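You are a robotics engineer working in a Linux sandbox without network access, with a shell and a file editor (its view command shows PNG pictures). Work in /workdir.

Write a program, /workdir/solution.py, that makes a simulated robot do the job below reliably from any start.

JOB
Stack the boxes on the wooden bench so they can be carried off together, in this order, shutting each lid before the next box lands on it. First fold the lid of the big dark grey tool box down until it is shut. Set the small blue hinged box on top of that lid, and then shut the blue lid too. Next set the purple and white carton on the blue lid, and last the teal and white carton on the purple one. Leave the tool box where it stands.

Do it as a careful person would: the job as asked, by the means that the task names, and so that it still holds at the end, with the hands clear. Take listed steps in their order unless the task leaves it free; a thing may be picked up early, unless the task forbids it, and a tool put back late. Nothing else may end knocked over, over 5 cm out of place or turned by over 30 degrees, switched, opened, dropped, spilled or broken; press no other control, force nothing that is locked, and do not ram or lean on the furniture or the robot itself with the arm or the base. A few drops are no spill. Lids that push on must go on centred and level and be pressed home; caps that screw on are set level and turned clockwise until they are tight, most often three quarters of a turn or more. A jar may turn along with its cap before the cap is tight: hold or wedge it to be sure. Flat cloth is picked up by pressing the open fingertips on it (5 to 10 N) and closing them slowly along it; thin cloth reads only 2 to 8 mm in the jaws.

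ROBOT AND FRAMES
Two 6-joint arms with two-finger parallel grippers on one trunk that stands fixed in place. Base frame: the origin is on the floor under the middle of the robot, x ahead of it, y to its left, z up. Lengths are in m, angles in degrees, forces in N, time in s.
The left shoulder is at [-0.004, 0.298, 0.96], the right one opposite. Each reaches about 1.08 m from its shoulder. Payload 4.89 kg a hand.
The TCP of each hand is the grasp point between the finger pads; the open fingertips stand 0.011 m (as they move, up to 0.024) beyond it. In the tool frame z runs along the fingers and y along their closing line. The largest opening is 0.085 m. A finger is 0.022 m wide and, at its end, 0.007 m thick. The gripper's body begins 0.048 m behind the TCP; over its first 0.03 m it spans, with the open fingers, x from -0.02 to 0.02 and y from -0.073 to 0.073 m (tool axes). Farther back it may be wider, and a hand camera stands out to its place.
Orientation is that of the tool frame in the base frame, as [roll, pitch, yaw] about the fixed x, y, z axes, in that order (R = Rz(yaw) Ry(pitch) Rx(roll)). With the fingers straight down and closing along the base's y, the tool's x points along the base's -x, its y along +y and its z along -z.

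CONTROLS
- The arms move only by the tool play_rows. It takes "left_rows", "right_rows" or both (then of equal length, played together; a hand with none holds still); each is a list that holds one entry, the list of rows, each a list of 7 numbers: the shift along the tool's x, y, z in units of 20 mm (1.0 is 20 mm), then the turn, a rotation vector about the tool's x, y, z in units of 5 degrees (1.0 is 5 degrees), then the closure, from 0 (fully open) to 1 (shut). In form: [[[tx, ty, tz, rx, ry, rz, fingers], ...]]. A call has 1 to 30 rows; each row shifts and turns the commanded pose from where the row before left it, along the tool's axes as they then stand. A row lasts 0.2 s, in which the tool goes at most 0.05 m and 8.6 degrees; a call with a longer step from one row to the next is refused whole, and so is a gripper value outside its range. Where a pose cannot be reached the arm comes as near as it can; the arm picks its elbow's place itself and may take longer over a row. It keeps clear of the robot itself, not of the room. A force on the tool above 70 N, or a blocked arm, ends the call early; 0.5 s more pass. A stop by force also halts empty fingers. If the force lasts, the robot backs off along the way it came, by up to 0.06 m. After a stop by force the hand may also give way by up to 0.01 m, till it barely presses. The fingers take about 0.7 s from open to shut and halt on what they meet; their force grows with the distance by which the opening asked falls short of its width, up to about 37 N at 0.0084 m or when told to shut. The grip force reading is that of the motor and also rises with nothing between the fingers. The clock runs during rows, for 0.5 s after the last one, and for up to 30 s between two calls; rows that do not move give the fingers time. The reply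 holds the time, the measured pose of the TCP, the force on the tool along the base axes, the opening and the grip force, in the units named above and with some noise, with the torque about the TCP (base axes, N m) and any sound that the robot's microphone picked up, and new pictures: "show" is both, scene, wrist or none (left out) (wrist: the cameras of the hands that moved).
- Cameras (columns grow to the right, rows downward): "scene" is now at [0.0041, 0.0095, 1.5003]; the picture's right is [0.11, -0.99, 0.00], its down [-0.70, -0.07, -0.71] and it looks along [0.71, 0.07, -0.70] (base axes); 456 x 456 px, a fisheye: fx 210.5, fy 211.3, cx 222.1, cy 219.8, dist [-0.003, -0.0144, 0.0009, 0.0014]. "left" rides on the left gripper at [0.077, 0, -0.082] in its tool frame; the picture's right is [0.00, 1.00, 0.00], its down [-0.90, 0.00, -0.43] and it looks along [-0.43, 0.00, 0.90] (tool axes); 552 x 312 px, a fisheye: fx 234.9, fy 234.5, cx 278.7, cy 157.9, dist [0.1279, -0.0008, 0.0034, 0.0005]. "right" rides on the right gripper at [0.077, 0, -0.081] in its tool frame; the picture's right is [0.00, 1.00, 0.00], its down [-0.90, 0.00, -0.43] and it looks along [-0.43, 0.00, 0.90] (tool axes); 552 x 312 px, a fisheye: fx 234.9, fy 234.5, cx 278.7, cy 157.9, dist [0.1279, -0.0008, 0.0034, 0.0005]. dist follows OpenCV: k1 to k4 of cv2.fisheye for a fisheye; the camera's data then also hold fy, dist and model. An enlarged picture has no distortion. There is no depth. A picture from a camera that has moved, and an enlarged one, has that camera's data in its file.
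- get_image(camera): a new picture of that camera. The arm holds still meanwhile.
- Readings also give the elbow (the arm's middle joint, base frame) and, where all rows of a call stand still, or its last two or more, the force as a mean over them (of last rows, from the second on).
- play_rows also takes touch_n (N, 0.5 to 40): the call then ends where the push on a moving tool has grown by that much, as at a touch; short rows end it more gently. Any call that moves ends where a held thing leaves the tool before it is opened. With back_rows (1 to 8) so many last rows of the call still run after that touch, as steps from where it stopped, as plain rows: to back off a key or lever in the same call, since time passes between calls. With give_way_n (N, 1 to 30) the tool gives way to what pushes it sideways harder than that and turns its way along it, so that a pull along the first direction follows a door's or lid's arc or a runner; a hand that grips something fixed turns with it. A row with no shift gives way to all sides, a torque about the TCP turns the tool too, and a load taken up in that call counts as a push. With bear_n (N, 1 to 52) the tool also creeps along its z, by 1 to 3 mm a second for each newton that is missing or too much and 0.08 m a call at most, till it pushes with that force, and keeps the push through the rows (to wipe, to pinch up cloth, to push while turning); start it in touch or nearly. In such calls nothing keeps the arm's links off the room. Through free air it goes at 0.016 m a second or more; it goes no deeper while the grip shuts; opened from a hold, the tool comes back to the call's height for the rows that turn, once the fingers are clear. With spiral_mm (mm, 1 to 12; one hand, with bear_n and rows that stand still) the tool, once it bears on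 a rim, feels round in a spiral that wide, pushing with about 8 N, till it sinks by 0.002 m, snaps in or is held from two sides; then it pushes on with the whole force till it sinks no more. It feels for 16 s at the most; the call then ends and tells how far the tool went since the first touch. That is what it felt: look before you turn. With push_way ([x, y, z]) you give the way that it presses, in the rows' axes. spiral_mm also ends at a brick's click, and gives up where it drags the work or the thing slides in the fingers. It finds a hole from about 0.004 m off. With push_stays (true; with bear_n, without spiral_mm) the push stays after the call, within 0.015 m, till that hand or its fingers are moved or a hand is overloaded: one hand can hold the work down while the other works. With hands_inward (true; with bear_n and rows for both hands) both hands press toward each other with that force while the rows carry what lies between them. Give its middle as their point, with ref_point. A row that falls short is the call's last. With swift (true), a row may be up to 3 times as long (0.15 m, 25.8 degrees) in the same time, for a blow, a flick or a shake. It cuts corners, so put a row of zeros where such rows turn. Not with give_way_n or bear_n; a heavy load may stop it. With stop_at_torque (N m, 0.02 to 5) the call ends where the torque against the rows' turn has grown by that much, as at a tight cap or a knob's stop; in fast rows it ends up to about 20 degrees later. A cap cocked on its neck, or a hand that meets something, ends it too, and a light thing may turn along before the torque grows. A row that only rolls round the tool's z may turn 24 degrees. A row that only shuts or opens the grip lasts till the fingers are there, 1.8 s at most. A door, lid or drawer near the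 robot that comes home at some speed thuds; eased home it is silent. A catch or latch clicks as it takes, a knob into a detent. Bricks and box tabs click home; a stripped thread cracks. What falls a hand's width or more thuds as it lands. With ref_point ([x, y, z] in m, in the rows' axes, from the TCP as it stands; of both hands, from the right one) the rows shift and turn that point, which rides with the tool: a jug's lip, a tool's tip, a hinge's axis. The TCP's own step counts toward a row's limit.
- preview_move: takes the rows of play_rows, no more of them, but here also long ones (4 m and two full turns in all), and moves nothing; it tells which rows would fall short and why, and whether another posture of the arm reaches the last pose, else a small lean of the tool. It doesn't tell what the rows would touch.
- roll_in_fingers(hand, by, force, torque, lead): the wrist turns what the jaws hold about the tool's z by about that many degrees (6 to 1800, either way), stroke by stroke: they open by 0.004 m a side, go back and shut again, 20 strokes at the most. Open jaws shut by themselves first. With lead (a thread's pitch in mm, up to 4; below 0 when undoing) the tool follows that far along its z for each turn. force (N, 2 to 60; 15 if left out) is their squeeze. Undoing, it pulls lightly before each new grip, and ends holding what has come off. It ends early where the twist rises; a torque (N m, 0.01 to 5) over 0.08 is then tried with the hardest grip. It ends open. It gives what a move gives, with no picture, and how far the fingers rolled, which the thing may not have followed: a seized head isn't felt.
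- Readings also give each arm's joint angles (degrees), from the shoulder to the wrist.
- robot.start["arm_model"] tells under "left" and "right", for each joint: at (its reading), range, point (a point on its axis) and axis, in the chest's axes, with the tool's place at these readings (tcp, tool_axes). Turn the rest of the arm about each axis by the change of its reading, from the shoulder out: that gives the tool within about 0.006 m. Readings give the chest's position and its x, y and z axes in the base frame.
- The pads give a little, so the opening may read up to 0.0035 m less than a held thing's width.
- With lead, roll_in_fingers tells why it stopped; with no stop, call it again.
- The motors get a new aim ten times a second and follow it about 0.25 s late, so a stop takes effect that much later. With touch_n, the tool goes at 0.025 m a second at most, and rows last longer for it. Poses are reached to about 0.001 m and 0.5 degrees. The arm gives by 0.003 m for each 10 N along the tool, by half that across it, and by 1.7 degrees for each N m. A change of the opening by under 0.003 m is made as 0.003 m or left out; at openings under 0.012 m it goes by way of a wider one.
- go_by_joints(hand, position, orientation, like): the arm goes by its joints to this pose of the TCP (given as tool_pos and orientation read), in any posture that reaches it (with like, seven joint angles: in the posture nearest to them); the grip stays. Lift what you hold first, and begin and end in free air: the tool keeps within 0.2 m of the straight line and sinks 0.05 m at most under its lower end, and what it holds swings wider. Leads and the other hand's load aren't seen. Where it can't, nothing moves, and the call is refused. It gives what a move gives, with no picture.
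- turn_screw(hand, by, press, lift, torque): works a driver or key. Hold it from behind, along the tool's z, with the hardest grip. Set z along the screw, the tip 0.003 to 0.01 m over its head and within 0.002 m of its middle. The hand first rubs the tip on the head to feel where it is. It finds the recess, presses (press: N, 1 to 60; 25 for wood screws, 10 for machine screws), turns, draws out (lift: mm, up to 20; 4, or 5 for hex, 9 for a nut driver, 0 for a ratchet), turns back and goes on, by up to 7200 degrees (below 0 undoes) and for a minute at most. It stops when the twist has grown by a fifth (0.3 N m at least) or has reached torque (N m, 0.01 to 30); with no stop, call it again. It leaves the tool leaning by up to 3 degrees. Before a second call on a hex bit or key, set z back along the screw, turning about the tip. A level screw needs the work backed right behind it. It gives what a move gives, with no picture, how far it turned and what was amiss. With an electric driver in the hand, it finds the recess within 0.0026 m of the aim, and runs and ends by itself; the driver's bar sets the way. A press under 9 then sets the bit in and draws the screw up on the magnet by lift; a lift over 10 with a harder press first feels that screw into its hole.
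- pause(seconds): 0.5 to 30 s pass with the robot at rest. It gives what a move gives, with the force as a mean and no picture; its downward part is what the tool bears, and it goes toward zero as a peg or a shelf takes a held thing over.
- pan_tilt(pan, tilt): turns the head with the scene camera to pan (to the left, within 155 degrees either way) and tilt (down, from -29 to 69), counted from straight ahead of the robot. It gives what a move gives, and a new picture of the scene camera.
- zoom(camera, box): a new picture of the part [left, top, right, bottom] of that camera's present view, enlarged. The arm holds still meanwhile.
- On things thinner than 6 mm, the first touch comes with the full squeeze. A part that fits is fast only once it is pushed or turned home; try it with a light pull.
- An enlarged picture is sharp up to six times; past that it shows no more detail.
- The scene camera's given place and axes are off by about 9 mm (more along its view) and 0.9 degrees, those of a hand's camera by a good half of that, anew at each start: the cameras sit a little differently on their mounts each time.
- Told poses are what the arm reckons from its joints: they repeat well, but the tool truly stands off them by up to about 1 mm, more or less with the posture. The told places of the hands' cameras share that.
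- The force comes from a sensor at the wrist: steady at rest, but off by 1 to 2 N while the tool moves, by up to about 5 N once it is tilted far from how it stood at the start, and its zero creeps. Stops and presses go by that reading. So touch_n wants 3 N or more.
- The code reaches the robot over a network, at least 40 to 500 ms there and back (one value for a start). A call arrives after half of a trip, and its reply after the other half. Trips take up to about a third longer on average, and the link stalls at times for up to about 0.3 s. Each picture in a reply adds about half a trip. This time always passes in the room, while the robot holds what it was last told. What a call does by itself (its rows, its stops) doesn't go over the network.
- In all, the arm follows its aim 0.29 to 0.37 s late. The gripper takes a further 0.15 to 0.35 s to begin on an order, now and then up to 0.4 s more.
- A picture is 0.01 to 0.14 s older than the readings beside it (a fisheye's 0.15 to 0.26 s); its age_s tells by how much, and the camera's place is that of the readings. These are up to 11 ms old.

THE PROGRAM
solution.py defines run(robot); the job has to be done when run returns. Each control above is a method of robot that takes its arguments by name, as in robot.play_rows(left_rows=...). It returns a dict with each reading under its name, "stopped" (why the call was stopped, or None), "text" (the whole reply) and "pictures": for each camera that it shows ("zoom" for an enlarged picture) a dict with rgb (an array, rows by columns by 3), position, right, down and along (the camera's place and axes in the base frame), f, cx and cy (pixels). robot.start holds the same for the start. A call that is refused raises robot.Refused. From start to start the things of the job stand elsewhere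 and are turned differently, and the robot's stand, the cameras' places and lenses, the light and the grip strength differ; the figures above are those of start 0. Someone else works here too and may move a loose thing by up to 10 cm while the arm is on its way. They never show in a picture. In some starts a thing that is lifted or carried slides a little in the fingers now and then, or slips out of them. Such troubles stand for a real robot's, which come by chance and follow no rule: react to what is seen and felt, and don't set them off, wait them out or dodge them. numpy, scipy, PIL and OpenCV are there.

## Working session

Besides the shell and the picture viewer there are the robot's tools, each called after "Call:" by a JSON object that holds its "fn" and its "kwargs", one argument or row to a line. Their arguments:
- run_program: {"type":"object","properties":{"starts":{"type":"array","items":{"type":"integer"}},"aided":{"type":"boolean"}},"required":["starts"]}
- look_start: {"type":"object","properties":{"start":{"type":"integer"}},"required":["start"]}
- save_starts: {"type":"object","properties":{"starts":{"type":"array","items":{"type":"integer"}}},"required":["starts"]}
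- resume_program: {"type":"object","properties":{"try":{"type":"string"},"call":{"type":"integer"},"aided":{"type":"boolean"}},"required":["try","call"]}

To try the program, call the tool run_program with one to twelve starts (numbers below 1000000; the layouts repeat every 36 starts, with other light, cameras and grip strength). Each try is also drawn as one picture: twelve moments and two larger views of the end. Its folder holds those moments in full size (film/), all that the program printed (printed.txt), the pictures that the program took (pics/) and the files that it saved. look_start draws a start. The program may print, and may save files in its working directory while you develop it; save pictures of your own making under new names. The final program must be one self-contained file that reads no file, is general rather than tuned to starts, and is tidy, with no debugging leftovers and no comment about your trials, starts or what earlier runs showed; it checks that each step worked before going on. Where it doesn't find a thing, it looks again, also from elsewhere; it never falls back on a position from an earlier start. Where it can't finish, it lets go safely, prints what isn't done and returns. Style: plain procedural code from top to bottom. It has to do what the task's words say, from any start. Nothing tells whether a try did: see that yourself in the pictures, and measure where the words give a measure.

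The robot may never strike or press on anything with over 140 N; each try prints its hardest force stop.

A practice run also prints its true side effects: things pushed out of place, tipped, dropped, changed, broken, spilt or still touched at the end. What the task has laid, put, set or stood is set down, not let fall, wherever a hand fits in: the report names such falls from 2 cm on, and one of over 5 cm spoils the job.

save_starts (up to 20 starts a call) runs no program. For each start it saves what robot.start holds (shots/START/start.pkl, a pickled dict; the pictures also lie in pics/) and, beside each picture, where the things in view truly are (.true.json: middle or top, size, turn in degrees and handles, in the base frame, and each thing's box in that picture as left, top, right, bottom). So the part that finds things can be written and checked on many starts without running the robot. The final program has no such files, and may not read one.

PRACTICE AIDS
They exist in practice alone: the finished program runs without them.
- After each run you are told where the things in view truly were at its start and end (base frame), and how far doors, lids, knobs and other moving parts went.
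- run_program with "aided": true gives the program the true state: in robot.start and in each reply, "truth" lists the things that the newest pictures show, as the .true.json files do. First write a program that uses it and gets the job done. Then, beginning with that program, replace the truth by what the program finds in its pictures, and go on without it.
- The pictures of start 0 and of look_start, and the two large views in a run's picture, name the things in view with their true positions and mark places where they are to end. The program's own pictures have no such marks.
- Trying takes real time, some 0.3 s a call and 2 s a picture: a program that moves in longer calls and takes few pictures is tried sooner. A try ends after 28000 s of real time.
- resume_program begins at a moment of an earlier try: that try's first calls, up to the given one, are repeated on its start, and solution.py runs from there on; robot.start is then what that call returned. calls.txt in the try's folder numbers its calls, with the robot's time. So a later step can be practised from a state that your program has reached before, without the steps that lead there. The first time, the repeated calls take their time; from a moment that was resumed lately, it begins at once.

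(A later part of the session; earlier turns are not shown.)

View /workdir/runs/057_start2022/film.png

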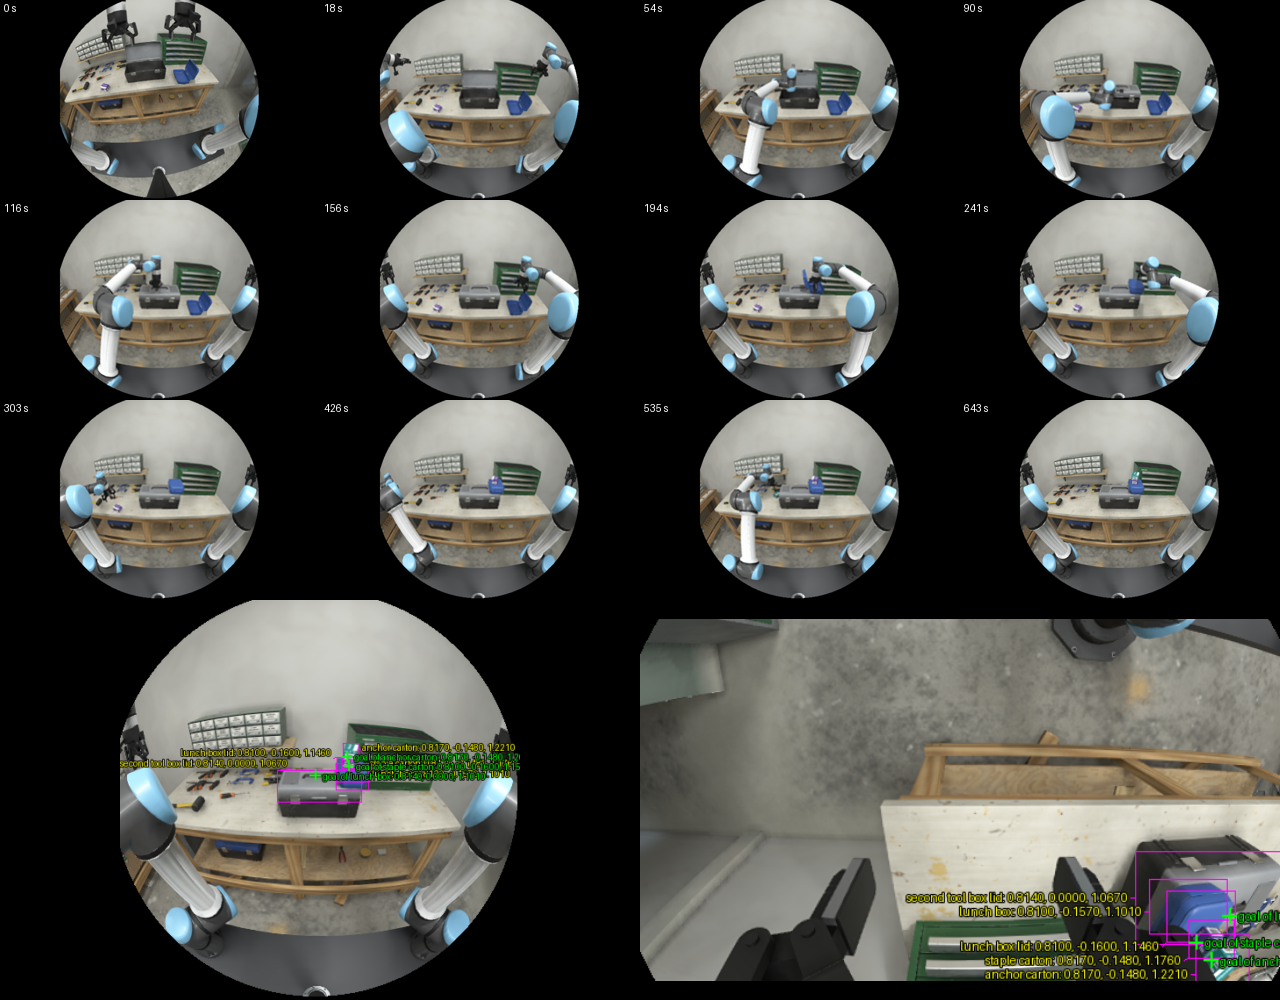

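Call:
{"fn": "run_program", "kwargs": {
  "starts": [2028,2029,2030,2031,2032,2033,2034,2035,2036,2037,2038,2039]
}}

```text
start 2028: the program ran to its end; ended at 457 s after 178 calls; force stops 0; side effects: none; picture: runs/058_start2028/film.png
truly, at the start (base frame, m): second tool box lid middle [0.957, 0.0, 1.117], turned to 105.0 degrees (shut 0.0, open 105.0); lunch box middle [0.692, -0.549, 0.921], turned -130.0 degrees; lunch box lid middle [0.777, -0.621, 1.01], turned to 105.0 degrees (shut 0.0, open 105.0); staple carton middle [0.863, 0.363, 0.922], turned -150.0 degrees; anchor carton middle [0.7, 0.471, 0.922], turned 95.0 degrees
truly, at the end (base frame, m): second tool box lid middle [0.782, 0.0, 1.067], turned to -0.0 degrees (shut 0.0, open 105.0); lunch box middle [0.779, -0.157, 1.101], turned -1.0 degrees; lunch box lid middle [0.779, -0.16, 1.146], turned to -0.0 degrees (shut 0.0, open 105.0); staple carton middle [0.781, -0.146, 1.176], turned 163.0 degrees; anchor carton middle [0.782, -0.148, 1.221], turned 163.0 degrees
truly, parts that move: second tool box lid turns from 0 (shut) to 105 (open) degrees: 105 at the start, -0 to 105 on the way, -0 at the end; lunch box lid turns from 0 (shut) to 105 (open) degrees: 105 at the start, -0 to 105 on the way, -0 at the end; top fitting chest drawer slides from 0 (shut) to 215 (open) mm: 0 at the start, 0 to 0 on the way, 0 at the end; key blank drawer slides from 0 (shut) to 160 (open) mm: -0 at the start, -0 to -0 on the way, -0 at the end; cord cleat drawer slides from 0 (shut) to 160 (open) mm: 0 at the start, 0 to 0 on the way, 0 at the end; mending plate drawer slides from 0 (shut) to 160 (open) mm: -0 at the start, -0 to -0 on the way, -0 at the end; closet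 rod socket drawer slides from 0 (shut) to 160 (open) mm: -0 at the start, -0 to -0 on the way, -0 at the end; stair button drawer slides from 0 (shut) to 160 (open) mm: 0 at the start, 0 to 0 on the way, 0 at the end
The boxes are shut and stacked.

start 2029: the program ran to its end; ended at 453 s after 191 calls; force stops 0; side effects: none; picture: runs/058_start2029/film.png
truly, at the start (base frame, m): second tool box lid middle [0.996, 0.05, 1.117], turned to 105.0 degrees (shut 0.0, open 105.0); lunch box middle [0.705, -0.345, 0.921], turned -153.0 degrees; lunch box lid middle [0.756, -0.445, 1.01], turned to 105.0 degrees (shut 0.0, open 105.0); staple carton middle [0.639, 0.144, 0.922], turned 98.0 degrees; anchor carton middle [0.975, 0.356, 0.922], turned 91.0 degrees
truly, at the end (base frame, m): second tool box lid middle [0.819, 0.05, 1.067], turned to -0.0 degrees (shut 0.0, open 105.0); lunch box middle [0.818, -0.11, 1.101], turned -1.0 degrees; lunch box lid middle [0.818, -0.113, 1.146], turned to -0.0 degrees (shut 0.0, open 105.0); staple carton middle [0.82, -0.099, 1.176], turned 163.0 degrees; anchor carton middle [0.817, -0.1, 1.221], turned -16.0 degrees
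truly, parts that move: second tool box lid turns from 0 (shut) to 105 (open) degrees: 105 at the start, -0 to 105 on the way, -0 at the end; lunch box lid turns from 0 (shut) to 105 (open) degrees: 105 at the start, -0 to 105 on the way, -0 at the end; key blank drawer slides from 0 (shut) to 160 (open) mm: -0 at the start, -0 to -0 on the way, -0 at the end; cord cleat drawer slides from 0 (shut) to 160 (open) mm: 0 at the start, 0 to 0 on the way, 0 at the end; mending plate drawer slides from 0 (shut) to 160 (open) mm: -0 at the start, -0 to -0 on the way, -0 at the end; stair button drawer slides from 0 (shut) to 160 (open) mm: 0 at the start, 0 to 0 on the way, 0 at the end; top fitting chest drawer slides from 0 (shut) to 215 (open) mm: 0 at the start, 0 to 0 on the way, 0 at the end; second fitting chest drawer slides from 0 (shut) to 215 (open) mm: 0 at the start, 0 to 0 on the way, 0 at the end
The boxes are shut and stacked.

start 2030: the program ran to its end; ended at 460 s after 179 calls; force stops 0; side effects: none; picture: runs/058_start2030/film.png
truly, at the start (base frame, m): second tool box lid middle [0.932, 0.05, 1.117], turned to 105.0 degrees (shut 0.0, open 105.0); lunch box middle [0.702, -0.54, 0.921], turned 68.0 degrees; lunch box lid middle [0.599, -0.498, 1.01], turned to 105.0 degrees (shut 0.0, open 105.0); staple carton middle [0.705, 0.385, 0.922], turned 92.0 degrees; anchor carton middle [0.65, 0.553, 0.922], turned -124.0 degrees
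truly, at the end (base frame, m): second tool box lid middle [0.756, 0.05, 1.067], turned to -0.0 degrees (shut 0.0, open 105.0); lunch box middle [0.752, -0.098, 1.101], turned -4.0 degrees; lunch box lid middle [0.752, -0.101, 1.147], turned to -0.0 degrees (shut 0.0, open 105.0); staple carton middle [0.755, -0.089, 1.176], turned 161.0 degrees; anchor carton middle [0.751, -0.09, 1.221], turned 161.0 degrees
truly, parts that move: second tool box lid turns from 0 (shut) to 105 (open) degrees: 105 at the start, -0 to 105 on the way, -0 at the end; lunch box lid turns from 0 (shut) to 105 (open) degrees: 105 at the start, -0 to 105 on the way, -0 at the end; top fitting chest drawer slides from 0 (shut) to 215 (open) mm: 0 at the start, 0 to 0 on the way, 0 at the end; second fitting chest drawer slides from 0 (shut) to 215 (open) mm: 0 at the start, 0 to 0 on the way, 0 at the end; key blank drawer slides from 0 (shut) to 160 (open) mm: -0 at the start, -0 to -0 on the way, -0 at the end; cord cleat drawer slides from 0 (shut) to 160 (open) mm: 0 at the start, 0 to 0 on the way, 0 at the end; mending plate drawer slides from 0 (shut) to 160 (open) mm: -0 at the start, -0 to -0 on the way, -0 at the end; closet rod socket drawer slides from 0 (shut) to 160 (open) mm: -0 at the start, -0 to -0 on the way, -0 at the end
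The boxes are shut and stacked.

start 2031: the program ran to its end; ended at 375 s after 162 calls; force stops 0; side effects: none; picture: runs/058_start2031/film.png
truly, at the start (base frame, m): second tool box lid middle [0.945, 0.083, 1.117], turned to 105.0 degrees (shut 0.0, open 105.0); lunch box middle [0.735, -0.339, 0.921], turned -58.0 degrees; lunch box lid middle [0.83, -0.279, 1.01], turned to 105.0 degrees (shut 0.0, open 105.0); staple carton middle [0.663, 0.442, 0.922], turned 76.0 degrees; anchor carton middle [0.761, 0.409, 0.922], turned 115.0 degrees
truly, at the end (base frame, m): second tool box lid middle [0.768, 0.083, 1.067], turned to -0.0 degrees (shut 0.0, open 105.0); lunch box middle [0.764, -0.075, 1.101], turned -3.0 degrees; lunch box lid middle [0.764, -0.078, 1.146], turned to -0.0 degrees (shut 0.0, open 105.0); staple carton middle [0.766, -0.063, 1.176], turned 162.0 degrees; anchor carton middle [0.764, -0.064, 1.221], turned 162.0 degrees
truly, parts that move: second tool box lid turns from 0 (shut) to 105 (open) degrees: 105 at the start, -0 to 105 on the way, -0 at the end; lunch box lid turns from 0 (shut) to 105 (open) degrees: 105 at the start, -0 to 105 on the way, -0 at the end; key blank drawer slides from 0 (shut) to 160 (open) mm: -0 at the start, -0 to -0 on the way, -0 at the end; cord cleat drawer slides from 0 (shut) to 160 (open) mm: 0 at the start, 0 to 0 on the way, 0 at the end; mending plate drawer slides from 0 (shut) to 160 (open) mm: -0 at the start, -0 to -0 on the way, -0 at the end; closet rod socket drawer slides from 0 (shut) to 160 (open) mm: -0 at the start, -0 to -0 on the way, -0 at the end; stair button drawer slides from 0 (shut) to 160 (open) mm: 0 at the start, 0 to 0 on the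 way, 0 at the end; hinge pin drawer slides from 0 (shut) to 160 (open) mm: 0 at the start, 0 to 0 on the way, 0 at the end
The boxes are shut and stacked.

start 2032: the program ran to its end; ended at 462 s after 175 calls; force stops 0; side effects: none; picture: runs/058_start2032/film.png
truly, at the start (base frame, m): second tool box lid middle [0.995, 0.106, 1.117], turned to 105.0 degrees (shut 0.0, open 105.0); lunch box middle [0.846, -0.215, 0.921], turned -162.0 degrees; lunch box lid middle [0.88, -0.321, 1.01], turned to 105.0 degrees (shut 0.0, open 105.0); staple carton middle [0.698, 0.42, 0.922], turned 166.0 degrees; anchor carton middle [0.784, 0.555, 0.922], turned -83.0 degrees
truly, at the end (base frame, m): second tool box lid middle [0.818, 0.106, 1.067], turned to -0.0 degrees (shut 0.0, open 105.0); lunch box middle [0.815, -0.05, 1.101], turned -2.0 degrees; lunch box lid middle [0.815, -0.053, 1.146], turned to -0.0 degrees (shut 0.0, open 105.0); staple carton middle [0.818, -0.041, 1.176], turned 163.0 degrees; anchor carton middle [0.815, -0.041, 1.221], turned 163.0 degrees
truly, parts that move: second tool box lid turns from 0 (shut) to 105 (open) degrees: 105 at the start, -0 to 105 on the way, -0 at the end; lunch box lid turns from 0 (shut) to 105 (open) degrees: 105 at the start, -0 to 105 on the way, -0 at the end; key blank drawer slides from 0 (shut) to 160 (open) mm: -0 at the start, -0 to -0 on the way, -0 at the end; cord cleat drawer slides from 0 (shut) to 160 (open) mm: 0 at the start, 0 to 0 on the way, 0 at the end; mending plate drawer slides from 0 (shut) to 160 (open) mm: -0 at the start, -0 to -0 on the way, -0 at the end; closet rod socket drawer slides from 0 (shut) to 160 (open) mm: -0 at the start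, -0 to -0 on the way, -0 at the end; stair button drawer slides from 0 (shut) to 160 (open) mm: 0 at the start, 0 to 0 on the way, 0 at the end; hinge pin drawer slides from 0 (shut) to 160 (open) mm: 0 at the start, 0 to 0 on the way, 0 at the end
The boxes are shut and stacked.

start 2033: the program ran to its end; ended at 491 s after 190 calls; force stops 0; side effects: none; picture: runs/058_start2033/film.png
truly, at the start (base frame, m): second tool box lid middle [0.895, 0.092, 1.117], turned to 105.0 degrees (shut 0.0, open 105.0); lunch box middle [0.673, -0.421, 0.921], turned 38.0 degrees; lunch box lid middle [0.605, -0.333, 1.01], turned to 105.0 degrees (shut 0.0, open 105.0); staple carton middle [0.632, 0.597, 0.922], turned 138.0 degrees; anchor carton middle [0.914, 0.436, 0.922], turned -133.0 degrees
truly, at the end (base frame, m): second tool box lid middle [0.718, 0.092, 1.067], turned to -0.0 degrees (shut 0.0, open 105.0); lunch box middle [0.715, -0.066, 1.101], turned -3.0 degrees; lunch box lid middle [0.714, -0.068, 1.146], turned to -0.0 degrees (shut 0.0, open 105.0); staple carton middle [0.717, -0.056, 1.176], turned 161.0 degrees; anchor carton middle [0.716, -0.055, 1.221], turned 162.0 degrees
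truly, parts that move: second tool box lid turns from 0 (shut) to 105 (open) degrees: 105 at the start, -0 to 105 on the way, -0 at the end; lunch box lid turns from 0 (shut) to 105 (open) degrees: 105 at the start, -0 to 105 on the way, -0 at the end; top fitting chest drawer slides from 0 (shut) to 215 (open) mm: 0 at the start, 0 to 0 on the way, 0 at the end; second fitting chest drawer slides from 0 (shut) to 215 (open) mm: 0 at the start, 0 to 0 on the way, 0 at the end; key blank drawer slides from 0 (shut) to 160 (open) mm: -0 at the start, -0 to -0 on the way, -0 at the end; cord cleat drawer slides from 0 (shut) to 160 (open) mm: 0 at the start, 0 to 0 on the way, 0 at the end; mending plate drawer slides from 0 (shut) to 160 (open) mm: 0 at the start, 0 to 0 on the way, 0 at the end; stair button drawer slides from 0 (shut) to 160 (open) mm: 0 at the start, 0 to 0 on the way, 0 at the end
The boxes are shut and stacked.

start 2034: the program ran to its end; ended at 304 s after 144 calls; force stops 0; side effects: none; picture: runs/058_start2034/film.png
truly, at the start (base frame, m): second tool box lid middle [0.895, 0.05, 1.117], turned to 105.0 degrees (shut 0.0, open 105.0); lunch box middle [0.732, -0.356, 0.921], turned -53.0 degrees; lunch box lid middle [0.821, -0.289, 1.01], turned to 105.0 degrees (shut 0.0, open 105.0); staple carton middle [0.673, 0.403, 0.922], turned -172.0 degrees; anchor carton middle [0.822, 0.336, 0.922], turned -19.0 degrees
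truly, at the end (base frame, m): second tool box lid middle [0.717, 0.051, 1.067], turned to -0.0 degrees (shut 0.0, open 105.0); lunch box middle [0.709, -0.105, 1.101], turned -3.0 degrees; lunch box lid middle [0.709, -0.108, 1.146], turned to -0.0 degrees (shut 0.0, open 105.0); staple carton middle [0.712, -0.098, 1.176], turned 162.0 degrees; anchor carton middle [0.713, -0.1, 1.221], turned -18.0 degrees
truly, parts that move: second tool box lid turns from 0 (shut) to 105 (open) degrees: 105 at the start, -0 to 105 on the way, -0 at the end; lunch box lid turns from 0 (shut) to 105 (open) degrees: 105 at the start, -0 to 105 on the way, -0 at the end; key blank drawer slides from 0 (shut) to 160 (open) mm: -0 at the start, -0 to -0 on the way, -0 at the end; cord cleat drawer slides from 0 (shut) to 160 (open) mm: 0 at the start, 0 to 0 on the way, 0 at the end; mending plate drawer slides from 0 (shut) to 160 (open) mm: -0 at the start, -0 to -0 on the way, -0 at the end; top fitting chest drawer slides from 0 (shut) to 215 (open) mm: 0 at the start, 0 to 0 on the way, 0 at the end; second fitting chest drawer slides from 0 (shut) to 215 (open) mm: 0 at the start, 0 to 0 on the way, 0 at the end; third fitting chest drawer slides from 0 (shut) to 215 (open) mm: 0 at the start, 0 to 0 on the way, 0 at the end
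The boxes are shut and stacked.

start 2035: the program ran to its end; ended at 571 s after 236 calls; force stops 0; side effects: none; picture: runs/058_start2035/film.png
truly, at the start (base frame, m): second tool box lid middle [0.895, 0.105, 1.117], turned to 105.0 degrees (shut 0.0, open 105.0); lunch box middle [0.738, -0.326, 0.921], turned -5.0 degrees; lunch box lid middle [0.747, -0.215, 1.01], turned to 105.0 degrees (shut 0.0, open 105.0); staple carton middle [0.613, 0.396, 0.922], turned 38.0 degrees; anchor carton middle [0.83, 0.454, 0.922], turned 76.0 degrees
truly, at the end (base frame, m): second tool box lid middle [0.719, 0.105, 1.067], turned to -0.0 degrees (shut 0.0, open 105.0); lunch box middle [0.716, -0.052, 1.101], turned -2.0 degrees; lunch box lid middle [0.716, -0.055, 1.146], turned to -0.0 degrees (shut 0.0, open 105.0); staple carton middle [0.717, -0.043, 1.176], turned 163.0 degrees; anchor carton middle [0.715, -0.044, 1.221], turned 163.0 degrees
truly, parts that move: second tool box lid turns from 0 (shut) to 105 (open) degrees: 105 at the start, -0 to 105 on the way, -0 at the end; lunch box lid turns from 0 (shut) to 105 (open) degrees: 105 at the start, -0 to 105 on the way, -0 at the end; top fitting chest drawer slides from 0 (shut) to 215 (open) mm: 0 at the start, 0 to 0 on the way, 0 at the end; second fitting chest drawer slides from 0 (shut) to 215 (open) mm: 0 at the start, 0 to 0 on the way, 0 at the end; key blank drawer slides from 0 (shut) to 160 (open) mm: -0 at the start, -0 to -0 on the way, -0 at the end; cord cleat drawer slides from 0 (shut) to 160 (open) mm: 0 at the start, 0 to 0 on the way, 0 at the end; mending plate drawer slides from 0 (shut) to 160 (open) mm: -0 at the start, -0 to -0 on the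 way, -0 at the end; stair button drawer slides from 0 (shut) to 160 (open) mm: 0 at the start, 0 to 0 on the way, 0 at the end
The boxes are shut and stacked.

start 2036: the program ran to its end; ended at 549 s after 213 calls; force stops 0; side effects: none; picture: runs/058_start2036/film.png
truly, at the start (base frame, m): second tool box lid middle [0.988, 0.05, 1.117], turned to 105.0 degrees (shut 0.0, open 105.0); lunch box middle [0.745, -0.466, 0.921], turned -42.0 degrees; lunch box lid middle [0.819, -0.382, 1.01], turned to 105.0 degrees (shut 0.0, open 105.0); staple carton middle [0.967, 0.397, 0.922], turned -101.0 degrees
truly, at the end (base frame, m): second tool box lid middle [0.811, 0.05, 1.067], turned to -0.0 degrees (shut 0.0, open 105.0); lunch box middle [0.807, -0.108, 1.101], turned -2.0 degrees; lunch box lid middle [0.807, -0.111, 1.146], turned to -0.0 degrees (shut 0.0, open 105.0); staple carton middle [0.81, -0.098, 1.176], turned -16.0 degrees; anchor carton middle [0.811, -0.096, 1.221], turned -16.0 degrees
truly, parts that move: second tool box lid turns from 0 (shut) to 105 (open) degrees: 105 at the start, -0 to 105 on the way, -0 at the end; lunch box lid turns from 0 (shut) to 105 (open) degrees: 105 at the start, -0 to 105 on the way, -0 at the end; key blank drawer slides from 0 (shut) to 160 (open) mm: -0 at the start, -0 to -0 on the way, -0 at the end; cord cleat drawer slides from 0 (shut) to 160 (open) mm: 0 at the start, 0 to 0 on the way, 0 at the end; mending plate drawer slides from 0 (shut) to 160 (open) mm: -0 at the start, -0 to -0 on the way, -0 at the end; closet rod socket drawer slides from 0 (shut) to 160 (open) mm: -0 at the start, -0 to -0 on the way, -0 at the end; stair button drawer slides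 from 0 (shut) to 160 (open) mm: 0 at the start, 0 to 0 on the way, 0 at the end; hinge pin drawer slides from 0 (shut) to 160 (open) mm: 0 at the start, 0 to 0 on the way, 0 at the end
The boxes are shut and stacked.

start 2037: the program ran to its end; ended at 384 s after 161 calls; force stops 0; side effects: none; picture: runs/058_start2037/film.png
truly, at the start (base frame, m): second tool box lid middle [0.945, 0.036, 1.117], turned to 105.0 degrees (shut 0.0, open 105.0); lunch box middle [0.797, -0.452, 0.921], turned -73.0 degrees; lunch box lid middle [0.904, -0.42, 1.01], turned to 105.0 degrees (shut 0.0, open 105.0); staple carton middle [0.71, 0.421, 0.922], turned -127.0 degrees; anchor carton middle [0.992, 0.383, 0.922], turned 107.0 degrees
truly, at the end (base frame, m): second tool box lid middle [0.768, 0.036, 1.067], turned to -0.0 degrees (shut 0.0, open 105.0); lunch box middle [0.765, -0.125, 1.101], turned -1.0 degrees; lunch box lid middle [0.765, -0.128, 1.146], turned to -0.0 degrees (shut 0.0, open 105.0); staple carton middle [0.769, -0.116, 1.176], turned 165.0 degrees; anchor carton middle [0.769, -0.119, 1.221], turned 164.0 degrees
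truly, parts that move: second tool box lid turns from 0 (shut) to 105 (open) degrees: 105 at the start, -0 to 105 on the way, -0 at the end; lunch box lid turns from 0 (shut) to 105 (open) degrees: 105 at the start, -0 to 105 on the way, -0 at the end; key blank drawer slides from 0 (shut) to 160 (open) mm: -0 at the start, -0 to -0 on the way, -0 at the end; cord cleat drawer slides from 0 (shut) to 160 (open) mm: 0 at the start, 0 to 0 on the way, 0 at the end; mending plate drawer slides from 0 (shut) to 160 (open) mm: -0 at the start, -0 to -0 on the way, -0 at the end; closet rod socket drawer slides from 0 (shut) to 160 (open) mm: -0 at the start, -0 to -0 on the way, -0 at the end; stair button drawer slides from 0 (shut) to 160 (open) mm: 0 at the start, 0 to 0 on the way, 0 at the end; hinge pin drawer slides from 0 (shut) to 160 (open) mm: 0 at the start, 0 to 0 on the way, 0 at the end
The boxes are shut and stacked.

start 2038: the program ran to its end; ended at 459 s after 169 calls; force stops 0; side effects: none; picture: runs/058_start2038/film.png
truly, at the start (base frame, m): second tool box lid middle [0.94, 0.1, 1.117], turned to 105.0 degrees (shut 0.0, open 105.0); lunch box middle [0.893, -0.255, 0.921], turned 99.0 degrees; lunch box lid middle [0.782, -0.272, 1.01], turned to 105.0 degrees (shut 0.0, open 105.0); staple carton middle [0.703, 0.423, 0.922], turned -87.0 degrees; anchor carton middle [0.908, 0.398, 0.922], turned -77.0 degrees
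truly, at the end (base frame, m): second tool box lid middle [0.764, 0.1, 1.067], turned to -0.0 degrees (shut 0.0, open 105.0); lunch box middle [0.761, -0.054, 1.101], turned -2.0 degrees; lunch box lid middle [0.761, -0.057, 1.146], turned to -0.0 degrees (shut 0.0, open 105.0); staple carton middle [0.762, -0.045, 1.176], turned -17.0 degrees; anchor carton middle [0.764, -0.046, 1.221], turned -18.0 degrees
truly, parts that move: second tool box lid turns from 0 (shut) to 105 (open) degrees: 105 at the start, -0 to 105 on the way, -0 at the end; lunch box lid turns from 0 (shut) to 105 (open) degrees: 105 at the start, -0 to 105 on the way, -0 at the end; key blank drawer slides from 0 (shut) to 160 (open) mm: 0 at the start, 0 to 0 on the way, 0 at the end; cord cleat drawer slides from 0 (shut) to 160 (open) mm: 0 at the start, 0 to 0 on the way, 0 at the end; mending plate drawer slides from 0 (shut) to 160 (open) mm: -0 at the start, -0 to -0 on the way, -0 at the end; top fitting chest drawer slides from 0 (shut) to 215 (open) mm: 0 at the start, 0 to 0 on the way, 0 at the end; second fitting chest drawer slides from 0 (shut) to 215 (open) mm: 0 at the start, 0 to 0 on the way, 0 at the end; third fitting chest drawer slides from 0 (shut) to 215 (open) mm: 0 at the start, 0 to 0 on the way, 0 at the end
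The boxes are shut and stacked.

start 2039: the program ran to its end; ended at 372 s after 149 calls; force stops 0; side effects: none; picture: runs/058_start2039/film.png
truly, at the start (base frame, m): second tool box lid middle [0.945, 0.044, 1.117], turned to 105.0 degrees (shut 0.0, open 105.0); lunch box middle [0.723, -0.53, 0.921], turned -20.0 degrees; lunch box lid middle [0.761, -0.425, 1.01], turned to 105.0 degrees (shut 0.0, open 105.0); staple carton middle [0.761, 0.349, 0.922], turned 102.0 degrees; anchor carton middle [0.928, 0.323, 0.922], turned -75.0 degrees
truly, at the end (base frame, m): second tool box lid middle [0.768, 0.044, 1.067], turned to -0.0 degrees (shut 0.0, open 105.0); lunch box middle [0.764, -0.114, 1.101], turned -2.0 degrees; lunch box lid middle [0.764, -0.117, 1.146], turned to -0.0 degrees (shut 0.0, open 105.0); staple carton middle [0.771, -0.103, 1.176], turned 163.0 degrees; anchor carton middle [0.768, -0.104, 1.221], turned -17.0 degrees
truly, parts that move: second tool box lid turns from 0 (shut) to 105 (open) degrees: 105 at the start, -0 to 105 on the way, -0 at the end; lunch box lid turns from 0 (shut) to 105 (open) degrees: 105 at the start, -0 to 105 on the way, -0 at the end; key blank drawer slides from 0 (shut) to 160 (open) mm: -0 at the start, -0 to -0 on the way, -0 at the end; cord cleat drawer slides from 0 (shut) to 160 (open) mm: 0 at the start, 0 to 0 on the way, 0 at the end; mending plate drawer slides from 0 (shut) to 160 (open) mm: -0 at the start, -0 to -0 on the way, -0 at the end; closet rod socket drawer slides from 0 (shut) to 160 (open) mm: 0 at the start, 0 to 0 on the way, 0 at the end; stair button drawer slides from 0 (shut) to 160 (open) mm: 0 at the start, 0 to 0 on the way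, 0 at the end; hinge pin drawer slides from 0 (shut) to 160 (open) mm: 0 at the start, 0 to 0 on the way, 0 at the end
The boxes are shut and stacked.
```

Call:
{"fn": "run_program", "kwargs": {
  "starts": [2040,2041,2042,2043,2044,2045,2046,2047,2048,2049,2050,2051]
}}

```text
start 2040: the program ran to its end; ended at 436 s after 167 calls; force stops 0; side effects: none; picture: runs/059_start2040/film.png
truly, at the start (base frame, m): second tool box lid middle [0.945, 0.069, 1.117], turned to 105.0 degrees (shut 0.0, open 105.0); lunch box middle [0.721, -0.307, 0.921], turned -148.0 degrees; lunch box lid middle [0.781, -0.402, 1.01], turned to 105.0 degrees (shut 0.0, open 105.0); staple carton middle [0.726, 0.355, 0.922], turned -132.0 degrees; anchor carton middle [0.879, 0.43, 0.922], turned 37.0 degrees
truly, at the end (base frame, m): second tool box lid middle [0.769, 0.069, 1.067], turned to -0.0 degrees (shut 0.0, open 105.0); lunch box middle [0.767, -0.091, 1.101], turned -2.0 degrees; lunch box lid middle [0.767, -0.093, 1.146], turned to -0.0 degrees (shut 0.0, open 105.0); staple carton middle [0.766, -0.08, 1.176], turned -17.0 degrees; anchor carton middle [0.766, -0.08, 1.221], turned -17.0 degrees
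truly, parts that move: second tool box lid turns from 0 (shut) to 105 (open) degrees: 105 at the start, -0 to 105 on the way, -0 at the end; lunch box lid turns from 0 (shut) to 105 (open) degrees: 105 at the start, -0 to 105 on the way, -0 at the end; key blank drawer slides from 0 (shut) to 160 (open) mm: -0 at the start, -0 to -0 on the way, -0 at the end; cord cleat drawer slides from 0 (shut) to 160 (open) mm: 0 at the start, 0 to 0 on the way, 0 at the end; mending plate drawer slides from 0 (shut) to 160 (open) mm: -0 at the start, -0 to -0 on the way, -0 at the end; top fitting chest drawer slides from 0 (shut) to 215 (open) mm: 0 at the start, 0 to 0 on the way, 0 at the end; second fitting chest drawer slides from 0 (shut) to 215 (open) mm: 0 at the start, 0 to 0 on the way, 0 at the end; third fitting chest drawer slides from 0 (shut) to 215 (open) mm: 0 at the start, 0 to 0 on the way, 0 at the end
The boxes are shut and stacked.

start 2041: the program ran to its end; ended at 370 s after 145 calls; force stops 0; side effects: none; picture: runs/059_start2041/film.png
truly, at the start (base frame, m): second tool box lid middle [0.895, 0.067, 1.117], turned to 105.0 degrees (shut 0.0, open 105.0); lunch box middle [0.677, -0.382, 0.921], turned 108.0 degrees; lunch box lid middle [0.57, -0.416, 1.01], turned to 105.0 degrees (shut 0.0, open 105.0); staple carton middle [0.641, 0.472, 0.922], turned 26.0 degrees; anchor carton middle [0.811, 0.406, 0.922], turned 119.0 degrees
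truly, at the end (base frame, m): second tool box lid middle [0.719, 0.067, 1.067], turned to -0.0 degrees (shut 0.0, open 105.0); lunch box middle [0.716, -0.093, 1.101], turned -2.0 degrees; lunch box lid middle [0.716, -0.095, 1.146], turned to -0.0 degrees (shut 0.0, open 105.0); staple carton middle [0.72, -0.086, 1.176], turned 162.0 degrees; anchor carton middle [0.722, -0.088, 1.221], turned 162.0 degrees
truly, parts that move: second tool box lid turns from 0 (shut) to 105 (open) degrees: 105 at the start, -0 to 105 on the way, -0 at the end; lunch box lid turns from 0 (shut) to 105 (open) degrees: 105 at the start, -0 to 105 on the way, -0 at the end; top fitting chest drawer slides from 0 (shut) to 215 (open) mm: 0 at the start, 0 to 0 on the way, 0 at the end; key blank drawer slides from 0 (shut) to 160 (open) mm: -0 at the start, -0 to -0 on the way, -0 at the end; cord cleat drawer slides from 0 (shut) to 160 (open) mm: 0 at the start, 0 to 0 on the way, 0 at the end; mending plate drawer slides from 0 (shut) to 160 (open) mm: 0 at the start, 0 to 0 on the way, 0 at the end; second fitting chest drawer slides from 0 (shut) to 215 (open) mm: 0 at the start, 0 to 0 on the way, 0 at the end; third fitting chest drawer slides from 0 (shut) to 215 (open) mm: 0 at the start, 0 to 0 on the way, 0 at the end
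The boxes are shut and stacked.

start 2042: the program ran to its end; ended at 361 s after 147 calls; force stops 0; side effects: none; picture: runs/059_start2042/film.png
truly, at the start (base frame, m): second tool box lid middle [0.928, 0.05, 1.117], turned to 105.0 degrees (shut 0.0, open 105.0); lunch box middle [0.721, -0.427, 0.921], turned 39.0 degrees; lunch box lid middle [0.65, -0.34, 1.01], turned to 105.0 degrees (shut 0.0, open 105.0); staple carton middle [0.847, 0.351, 0.922], turned 62.0 degrees; anchor carton middle [0.724, 0.51, 0.922], turned -18.0 degrees
truly, at the end (base frame, m): second tool box lid middle [0.752, 0.05, 1.067], turned to -0.0 degrees (shut 0.0, open 105.0); lunch box middle [0.753, -0.107, 1.101], turned -2.0 degrees; lunch box lid middle [0.753, -0.109, 1.146], turned to -0.0 degrees (shut 0.0, open 105.0); staple carton middle [0.754, -0.096, 1.176], turned 163.0 degrees; anchor carton middle [0.756, -0.098, 1.221], turned 163.0 degrees
truly, parts that move: second tool box lid turns from 0 (shut) to 105 (open) degrees: 105 at the start, -0 to 105 on the way, -0 at the end; lunch box lid turns from 0 (shut) to 105 (open) degrees: 105 at the start, -0 to 105 on the way, -0 at the end; top fitting chest drawer slides from 0 (shut) to 215 (open) mm: 0 at the start, 0 to 0 on the way, 0 at the end; second fitting chest drawer slides from 0 (shut) to 215 (open) mm: 0 at the start, 0 to 0 on the way, 0 at the end; key blank drawer slides from 0 (shut) to 160 (open) mm: -0 at the start, -0 to -0 on the way, -0 at the end; cord cleat drawer slides from 0 (shut) to 160 (open) mm: 0 at the start, 0 to 0 on the way, 0 at the end; mending plate drawer slides from 0 (shut) to 160 (open) mm: 0 at the start, 0 to 0 on the way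, 0 at the end; closet rod socket drawer slides from 0 (shut) to 160 (open) mm: 0 at the start, 0 to 0 on the way, 0 at the end
The boxes are shut and stacked.

start 2043: the program ran to its end; ended at 385 s after 162 calls; force stops 0; side effects: none; picture: runs/059_start2043/film.png
truly, at the start (base frame, m): second tool box lid middle [1.004, 0.1, 1.117], turned to 105.0 degrees (shut 0.0, open 105.0); lunch box middle [0.788, -0.5, 0.921], turned -123.0 degrees; lunch box lid middle [0.882, -0.561, 1.01], turned to 105.0 degrees (shut 0.0, open 105.0); staple carton middle [0.751, 0.48, 0.922], turned 122.0 degrees
truly, at the end (base frame, m): second tool box lid middle [0.827, 0.1, 1.067], turned to -0.0 degrees (shut 0.0, open 105.0); lunch box middle [0.826, -0.058, 1.101], turned -2.0 degrees; lunch box lid middle [0.826, -0.06, 1.146], turned to -0.0 degrees (shut 0.0, open 105.0); staple carton middle [0.826, -0.045, 1.176], turned 164.0 degrees; anchor carton middle [0.828, -0.046, 1.221], turned 164.0 degrees
truly, parts that move: second tool box lid turns from 0 (shut) to 105 (open) degrees: 105 at the start, -0 to 105 on the way, -0 at the end; lunch box lid turns from 0 (shut) to 105 (open) degrees: 105 at the start, -0 to 105 on the way, -0 at the end; key blank drawer slides from 0 (shut) to 160 (open) mm: 0 at the start, 0 to 0 on the way, 0 at the end; cord cleat drawer slides from 0 (shut) to 160 (open) mm: 0 at the start, 0 to 0 on the way, 0 at the end; mending plate drawer slides from 0 (shut) to 160 (open) mm: -0 at the start, -0 to -0 on the way, -0 at the end; closet rod socket drawer slides from 0 (shut) to 160 (open) mm: -0 at the start, -0 to -0 on the way, -0 at the end; stair button drawer slides from 0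 (shut) to 160 (open) mm: 0 at the start, 0 to 0 on the way, 0 at the end; hinge pin drawer slides from 0 (shut) to 160 (open) mm: 0 at the start, 0 to 0 on the way, 0 at the end
The boxes are shut and stacked.

start 2044: the program ran to its end; ended at 353 s after 155 calls; force stops 0; side effects: none; picture: runs/059_start2044/film.png
truly, at the start (base frame, m): second tool box lid middle [0.918, 0.05, 1.117], turned to 105.0 degrees (shut 0.0, open 105.0); lunch box middle [0.791, -0.419, 0.921], turned -146.0 degrees; lunch box lid middle [0.854, -0.511, 1.01], turned to 105.0 degrees (shut 0.0, open 105.0); staple carton middle [0.9, 0.355, 0.922], turned 34.0 degrees
truly, at the end (base frame, m): second tool box lid middle [0.741, 0.05, 1.067], turned to -0.0 degrees (shut 0.0, open 105.0); lunch box middle [0.737, -0.105, 1.101], turned -3.0 degrees; lunch box lid middle [0.737, -0.108, 1.146], turned to -0.0 degrees (shut 0.0, open 105.0); staple carton middle [0.738, -0.094, 1.176], turned -33.0 degrees; anchor carton middle [0.738, -0.093, 1.221], turned 146.0 degrees
truly, parts that move: second tool box lid turns from 0 (shut) to 105 (open) degrees: 105 at the start, -0 to 105 on the way, -0 at the end; lunch box lid turns from 0 (shut) to 105 (open) degrees: 105 at the start, -0 to 105 on the way, -0 at the end; key blank drawer slides from 0 (shut) to 160 (open) mm: 0 at the start, 0 to 0 on the way, 0 at the end; cord cleat drawer slides from 0 (shut) to 160 (open) mm: 0 at the start, 0 to 0 on the way, 0 at the end; mending plate drawer slides from 0 (shut) to 160 (open) mm: 0 at the start, 0 to 0 on the way, 0 at the end; top fitting chest drawer slides from 0 (shut) to 215 (open) mm: 0 at the start, 0 to 0 on the way, 0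 at the end; second fitting chest drawer slides from 0 (shut) to 215 (open) mm: 0 at the start, 0 to 0 on the way, 0 at the end; third fitting chest drawer slides from 0 (shut) to 215 (open) mm: 0 at the start, 0 to 0 on the way, 0 at the end
The boxes are shut and stacked.

start 2045: the program ran to its end; ended at 422 s after 181 calls; force stops 0; side effects: none; picture: runs/059_start2045/film.png
truly, at the start (base frame, m): second tool box lid middle [0.945, 0.032, 1.117], turned to 105.0 degrees (shut 0.0, open 105.0); lunch box middle [0.715, -0.421, 0.921], turned -166.0 degrees; lunch box lid middle [0.742, -0.529, 1.01], turned to 105.0 degrees (shut 0.0, open 105.0); staple carton middle [0.931, 0.295, 0.922], turned 147.0 degrees
truly, at the end (base frame, m): second tool box lid middle [0.768, 0.033, 1.067], turned to -0.0 degrees (shut 0.0, open 105.0); lunch box middle [0.766, -0.122, 1.101], turned -2.0 degrees; lunch box lid middle [0.766, -0.124, 1.146], turned to -0.0 degrees (shut 0.0, open 105.0); staple carton middle [0.769, -0.112, 1.176], turned 163.0 degrees; anchor carton middle [0.767, -0.113, 1.221], turned -18.0 degrees
truly, parts that move: second tool box lid turns from 0 (shut) to 105 (open) degrees: 105 at the start, -0 to 105 on the way, -0 at the end; lunch box lid turns from 0 (shut) to 105 (open) degrees: 105 at the start, -0 to 105 on the way, -0 at the end; key blank drawer slides from 0 (shut) to 160 (open) mm: -0 at the start, -0 to -0 on the way, -0 at the end; cord cleat drawer slides from 0 (shut) to 160 (open) mm: 0 at the start, 0 to 0 on the way, 0 at the end; mending plate drawer slides from 0 (shut) to 160 (open) mm: -0 at the start, -0 to -0 on the way, -0 at the end; closet rod socket drawer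 slides from 0 (shut) to 160 (open) mm: -0 at the start, -0 to -0 on the way, -0 at the end; stair button drawer slides from 0 (shut) to 160 (open) mm: 0 at the start, 0 to 0 on the way, 0 at the end; hinge pin drawer slides from 0 (shut) to 160 (open) mm: 0 at the start, 0 to 0 on the way, 0 at the end
The boxes are shut and stacked.

start 2046: the program ran to its end; ended at 382 s after 166 calls; force stops 0; side effects: none; picture: runs/059_start2046/film.png
truly, at the start (base frame, m): second tool box lid middle [0.942, 0.1, 1.117], turned to 105.0 degrees (shut 0.0, open 105.0); lunch box middle [0.819, -0.273, 0.921], turned -126.0 degrees; lunch box lid middle [0.91, -0.338, 1.01], turned to 105.0 degrees (shut 0.0, open 105.0); staple carton middle [0.687, 0.4, 0.922], turned 90.0 degrees; anchor carton middle [0.802, 0.421, 0.922], turned -34.0 degrees
truly, at the end (base frame, m): second tool box lid middle [0.765, 0.1, 1.067], turned to -0.0 degrees (shut 0.0, open 105.0); lunch box middle [0.762, -0.052, 1.101], turned -2.0 degrees; lunch box lid middle [0.762, -0.055, 1.146], turned to -0.0 degrees (shut 0.0, open 105.0); staple carton middle [0.76, -0.04, 1.176], turned 162.0 degrees; anchor carton middle [0.758, -0.04, 1.221], turned 162.0 degrees
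truly, parts that move: second tool box lid turns from 0 (shut) to 105 (open) degrees: 105 at the start, -0 to 105 on the way, -0 at the end; lunch box lid turns from 0 (shut) to 105 (open) degrees: 105 at the start, -0 to 105 on the way, -0 at the end; key blank drawer slides from 0 (shut) to 160 (open) mm: 0 at the start, 0 to 0 on the way, 0 at the end; cord cleat drawer slides from 0 (shut) to 160 (open) mm: 0 at the start, 0 to 0 on the way, 0 at the end; mending plate drawer slides from 0 (shut) to 160 (open) mm: -0 at the start, -0 to -0 on the way, -0 at the end; top fitting chest drawer slides from 0 (shut) to 215 (open) mm: 0 at the start, 0 to 0 on the way, 0 at the end; second fitting chest drawer slides from 0 (shut) to 215 (open) mm: 0 at the start, 0 to 0 on the way, 0 at the end; third fitting chest drawer slides from 0 (shut) to 215 (open) mm: 0 at the start, 0 to 0 on the way, 0 at the end
The boxes are shut and stacked.

start 2047: the program ran to its end; ended at 412 s after 181 calls; force stops 0; side effects: none; picture: runs/059_start2047/film.png
truly, at the start (base frame, m): second tool box lid middle [0.853, 0.1, 1.117], turned to 105.0 degrees (shut 0.0, open 105.0); lunch box middle [0.739, -0.427, 0.921], turned 132.0 degrees; lunch box lid middle [0.656, -0.502, 1.01], turned to 105.0 degrees (shut 0.0, open 105.0); staple carton middle [0.623, 0.621, 0.922], turned -172.0 degrees; anchor carton middle [0.921, 0.38, 0.922], turned 113.0 degrees
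truly, at the end (base frame, m): second tool box lid middle [0.676, 0.1, 1.067], turned to -0.0 degrees (shut 0.0, open 105.0); lunch box middle [0.673, -0.059, 1.101], turned -3.0 degrees; lunch box lid middle [0.673, -0.061, 1.146], turned to -0.0 degrees (shut 0.0, open 105.0); staple carton middle [0.676, -0.05, 1.176], turned 161.0 degrees; anchor carton middle [0.673, -0.051, 1.221], turned 161.0 degrees
truly, parts that move: second tool box lid turns from 0 (shut) to 105 (open) degrees: 105 at the start, -0 to 105 on the way, -0 at the end; lunch box lid turns from 0 (shut) to 105 (open) degrees: 105 at the start, -0 to 105 on the way, -0 at the end; top fitting chest drawer slides from 0 (shut) to 215 (open) mm: 0 at the start, 0 to 0 on the way, 0 at the end; key blank drawer slides from 0 (shut) to 160 (open) mm: -0 at the start, -0 to -0 on the way, -0 at the end; cord cleat drawer slides from 0 (shut) to 160 (open) mm: 0 at the start, 0 to 0 on the way, 0 at the end; mending plate drawer slides from 0 (shut) to 160 (open) mm: -0 at the start, -0 to -0 on the way, -0 at the end; second fitting chest drawer slides from 0 (shut) to 215 (open) mm: 0 at the start, 0 to 0 on the way, 0 at the end; third fitting chest drawer slides from 0 (shut) to 215 (open) mm: 0 at the start, 0 to 0 on the way, 0 at the end
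The boxes are shut and stacked.

start 2048: the program ran to its end; ended at 425 s after 177 calls; force stops 0; side effects: none; picture: runs/059_start2048/film.png
truly, at the start (base frame, m): second tool box lid middle [0.895, 0.003, 1.117], turned to 105.0 degrees (shut 0.0, open 105.0); lunch box middle [0.754, -0.554, 0.921], turned -6.0 degrees; lunch box lid middle [0.766, -0.443, 1.01], turned to 105.0 degrees (shut 0.0, open 105.0); staple carton middle [0.681, 0.3, 0.922], turned -45.0 degrees; anchor carton middle [0.843, 0.34, 0.922], turned -115.0 degrees
truly, at the end (base frame, m): second tool box lid middle [0.718, 0.003, 1.067], turned to -0.0 degrees (shut 0.0, open 105.0); lunch box middle [0.716, -0.152, 1.101], turned -2.0 degrees; lunch box lid middle [0.716, -0.155, 1.146], turned to -0.0 degrees (shut 0.0, open 105.0); staple carton middle [0.716, -0.145, 1.176], turned -17.0 degrees; anchor carton middle [0.717, -0.146, 1.221], turned -17.0 degrees
truly, parts that move: second tool box lid turns from 0 (shut) to 105 (open) degrees: 105 at the start, -0 to 105 on the way, -0 at the end; lunch box lid turns from 0 (shut) to 105 (open) degrees: 105 at the start, -0 to 105 on the way, -0 at the end; top fitting chest drawer slides from 0 (shut) to 215 (open) mm: 0 at the start, 0 to 0 on the way, 0 at the end; second fitting chest drawer slides from 0 (shut) to 215 (open) mm: 0 at the start, 0 to 0 on the way, 0 at the end; key blank drawer slides from 0 (shut) to 160 (open) mm: -0 at the start, -0 to -0 on the way, -0 at the end; cord cleat drawer slides from 0 (shut) to 160 (open) mm: 0 at the start, 0 to 0 on the way, 0 at the end; mending plate drawer slides from 0 (shut) to 160 (open) mm: -0 at the start, -0 to -0 on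 the way, -0 at the end; third fitting chest drawer slides from 0 (shut) to 215 (open) mm: 0 at the start, 0 to 0 on the way, 0 at the end
The boxes are shut and stacked.

start 2049: the program ran to its end; ended at 370 s after 141 calls; force stops 0; side effects: none; picture: runs/059_start2049/film.png
truly, at the start (base frame, m): second tool box lid middle [0.9, 0.0, 1.117], turned to 105.0 degrees (shut 0.0, open 105.0); lunch box middle [0.759, -0.435, 0.921], turned 45.0 degrees; lunch box lid middle [0.68, -0.356, 1.01], turned to 105.0 degrees (shut 0.0, open 105.0); staple carton middle [0.744, 0.363, 0.922], turned -78.0 degrees; anchor carton middle [0.882, 0.246, 0.922], turned -82.0 degrees
truly, at the end (base frame, m): second tool box lid middle [0.723, 0.0, 1.067], turned to -0.0 degrees (shut 0.0, open 105.0); lunch box middle [0.721, -0.157, 1.101], turned -2.0 degrees; lunch box lid middle [0.721, -0.16, 1.146], turned to -0.0 degrees (shut 0.0, open 105.0); staple carton middle [0.723, -0.151, 1.176], turned 163.0 degrees; anchor carton middle [0.724, -0.152, 1.221], turned -17.0 degrees
truly, parts that move: second tool box lid turns from 0 (shut) to 105 (open) degrees: 105 at the start, -0 to 105 on the way, -0 at the end; lunch box lid turns from 0 (shut) to 105 (open) degrees: 105 at the start, -0 to 105 on the way, -0 at the end; cord cleat drawer slides from 0 (shut) to 160 (open) mm: 0 at the start, 0 to 0 on the way, 0 at the end; mending plate drawer slides from 0 (shut) to 160 (open) mm: -0 at the start, -0 to -0 on the way, -0 at the end; top fitting chest drawer slides from 0 (shut) to 215 (open) mm: 0 at the start, 0 to 0 on the way, 0 at the end; second fitting chest drawer slides from 0 (shut) to 215 (open) mm: 0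 at the start, 0 to 0 on the way, 0 at the end; third fitting chest drawer slides from 0 (shut) to 215 (open) mm: 0 at the start, 0 to 0 on the way, 0 at the end; bottom fitting chest drawer slides from 0 (shut) to 215 (open) mm: 0 at the start, 0 to 0 on the way, 0 at the end
The boxes are shut and stacked.

start 2050: the program ran to its end; ended at 409 s after 173 calls; force stops 0; side effects: none; picture: runs/059_start2050/film.png
truly, at the start (base frame, m): second tool box lid middle [0.896, 0.1, 1.117], turned to 105.0 degrees (shut 0.0, open 105.0); lunch box middle [0.8, -0.396, 0.921], turned -165.0 degrees; lunch box lid middle [0.829, -0.504, 1.01], turned to 105.0 degrees (shut 0.0, open 105.0); staple carton middle [0.654, 0.471, 0.922], turned -118.0 degrees; anchor carton middle [0.933, 0.473, 0.922], turned 94.0 degrees
truly, at the end (base frame, m): second tool box lid middle [0.719, 0.1, 1.067], turned to -0.0 degrees (shut 0.0, open 105.0); lunch box middle [0.714, -0.056, 1.101], turned -3.0 degrees; lunch box lid middle [0.713, -0.059, 1.147], turned to -0.0 degrees (shut 0.0, open 105.0); staple carton middle [0.716, -0.047, 1.176], turned 162.0 degrees; anchor carton middle [0.715, -0.047, 1.221], turned 162.0 degrees
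truly, parts that move: second tool box lid turns from 0 (shut) to 105 (open) degrees: 105 at the start, -0 to 105 on the way, -0 at the end; lunch box lid turns from 0 (shut) to 105 (open) degrees: 105 at the start, -0 to 105 on the way, -0 at the end; key blank drawer slides from 0 (shut) to 160 (open) mm: -0 at the start, -0 to -0 on the way, -0 at the end; cord cleat drawer slides from 0 (shut) to 160 (open) mm: 0 at the start, 0 to 0 on the way, 0 at the end; mending plate drawer slides from 0 (shut) to 160 (open) mm: -0 at the start, -0 to -0 on the way, -0 at the end; top fitting chest drawer slides from 0 (shut) to 215 (open) mm: 0 at the start, 0 to 0 on the way, 0 at the end; second fitting chest drawer slides from 0 (shut) to 215 (open) mm: 0 at the start, 0 to 0 on the way, 0 at the end; third fitting chest drawer slides from 0 (shut) to 215 (open) mm: 0 at the start, 0 to 0 on the way, 0 at the end
The boxes are shut and stacked.

start 2051: the program ran to its end; ended at 508 s after 189 calls; force stops 0; side effects: none; picture: runs/059_start2051/film.png
truly, at the start (base frame, m): second tool box lid middle [0.96, 0.05, 1.117], turned to 105.0 degrees (shut 0.0, open 105.0); lunch box middle [0.812, -0.495, 0.921], turned -8.0 degrees; lunch box lid middle [0.828, -0.384, 1.01], turned to 105.0 degrees (shut 0.0, open 105.0); staple carton middle [0.762, 0.528, 0.922], turned -69.0 degrees; anchor carton middle [0.998, 0.299, 0.922], turned 158.0 degrees
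truly, at the end (base frame, m): second tool box lid middle [0.783, 0.05, 1.067], turned to -0.0 degrees (shut 0.0, open 105.0); lunch box middle [0.782, -0.108, 1.101], turned -1.0 degrees; lunch box lid middle [0.782, -0.111, 1.146], turned to -0.0 degrees (shut 0.0, open 105.0); staple carton middle [0.788, -0.098, 1.176], turned 164.0 degrees; anchor carton middle [0.785, -0.1, 1.221], turned 164.0 degrees
truly, parts that move: second tool box lid turns from 0 (shut) to 105 (open) degrees: 105 at the start, -0 to 105 on the way, -0 at the end; lunch box lid turns from 0 (shut) to 105 (open) degrees: 105 at the start, -0 to 105 on the way, -0 at the end; key blank drawer slides from 0 (shut) to 160 (open) mm: -0 at the start, -0 to -0 on the way, -0 at the end; cord cleat drawer slides from 0 (shut) to 160 (open) mm: 0 at the start, 0 to 0 on the way, 0 at the end; mending plate drawer slides from 0 (shut) to 160 (open) mm: -0 at the start, -0 to -0 on the way, -0 at the end; top fitting chest drawer slides from 0 (shut) to 215 (open) mm: 0 at the start, 0 to 0 on the way, 0 at the end; second fitting chest drawer slides from 0 (shut) to 215 (open) mm: 0 at the start, 0 to 0 on the way, 0 at the end; third fitting chest drawer slides from 0 (shut) to 215 (open) mm: 0 at the start, 0 to 0 on the way, 0 at the end
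The boxes are shut and stacked.
```

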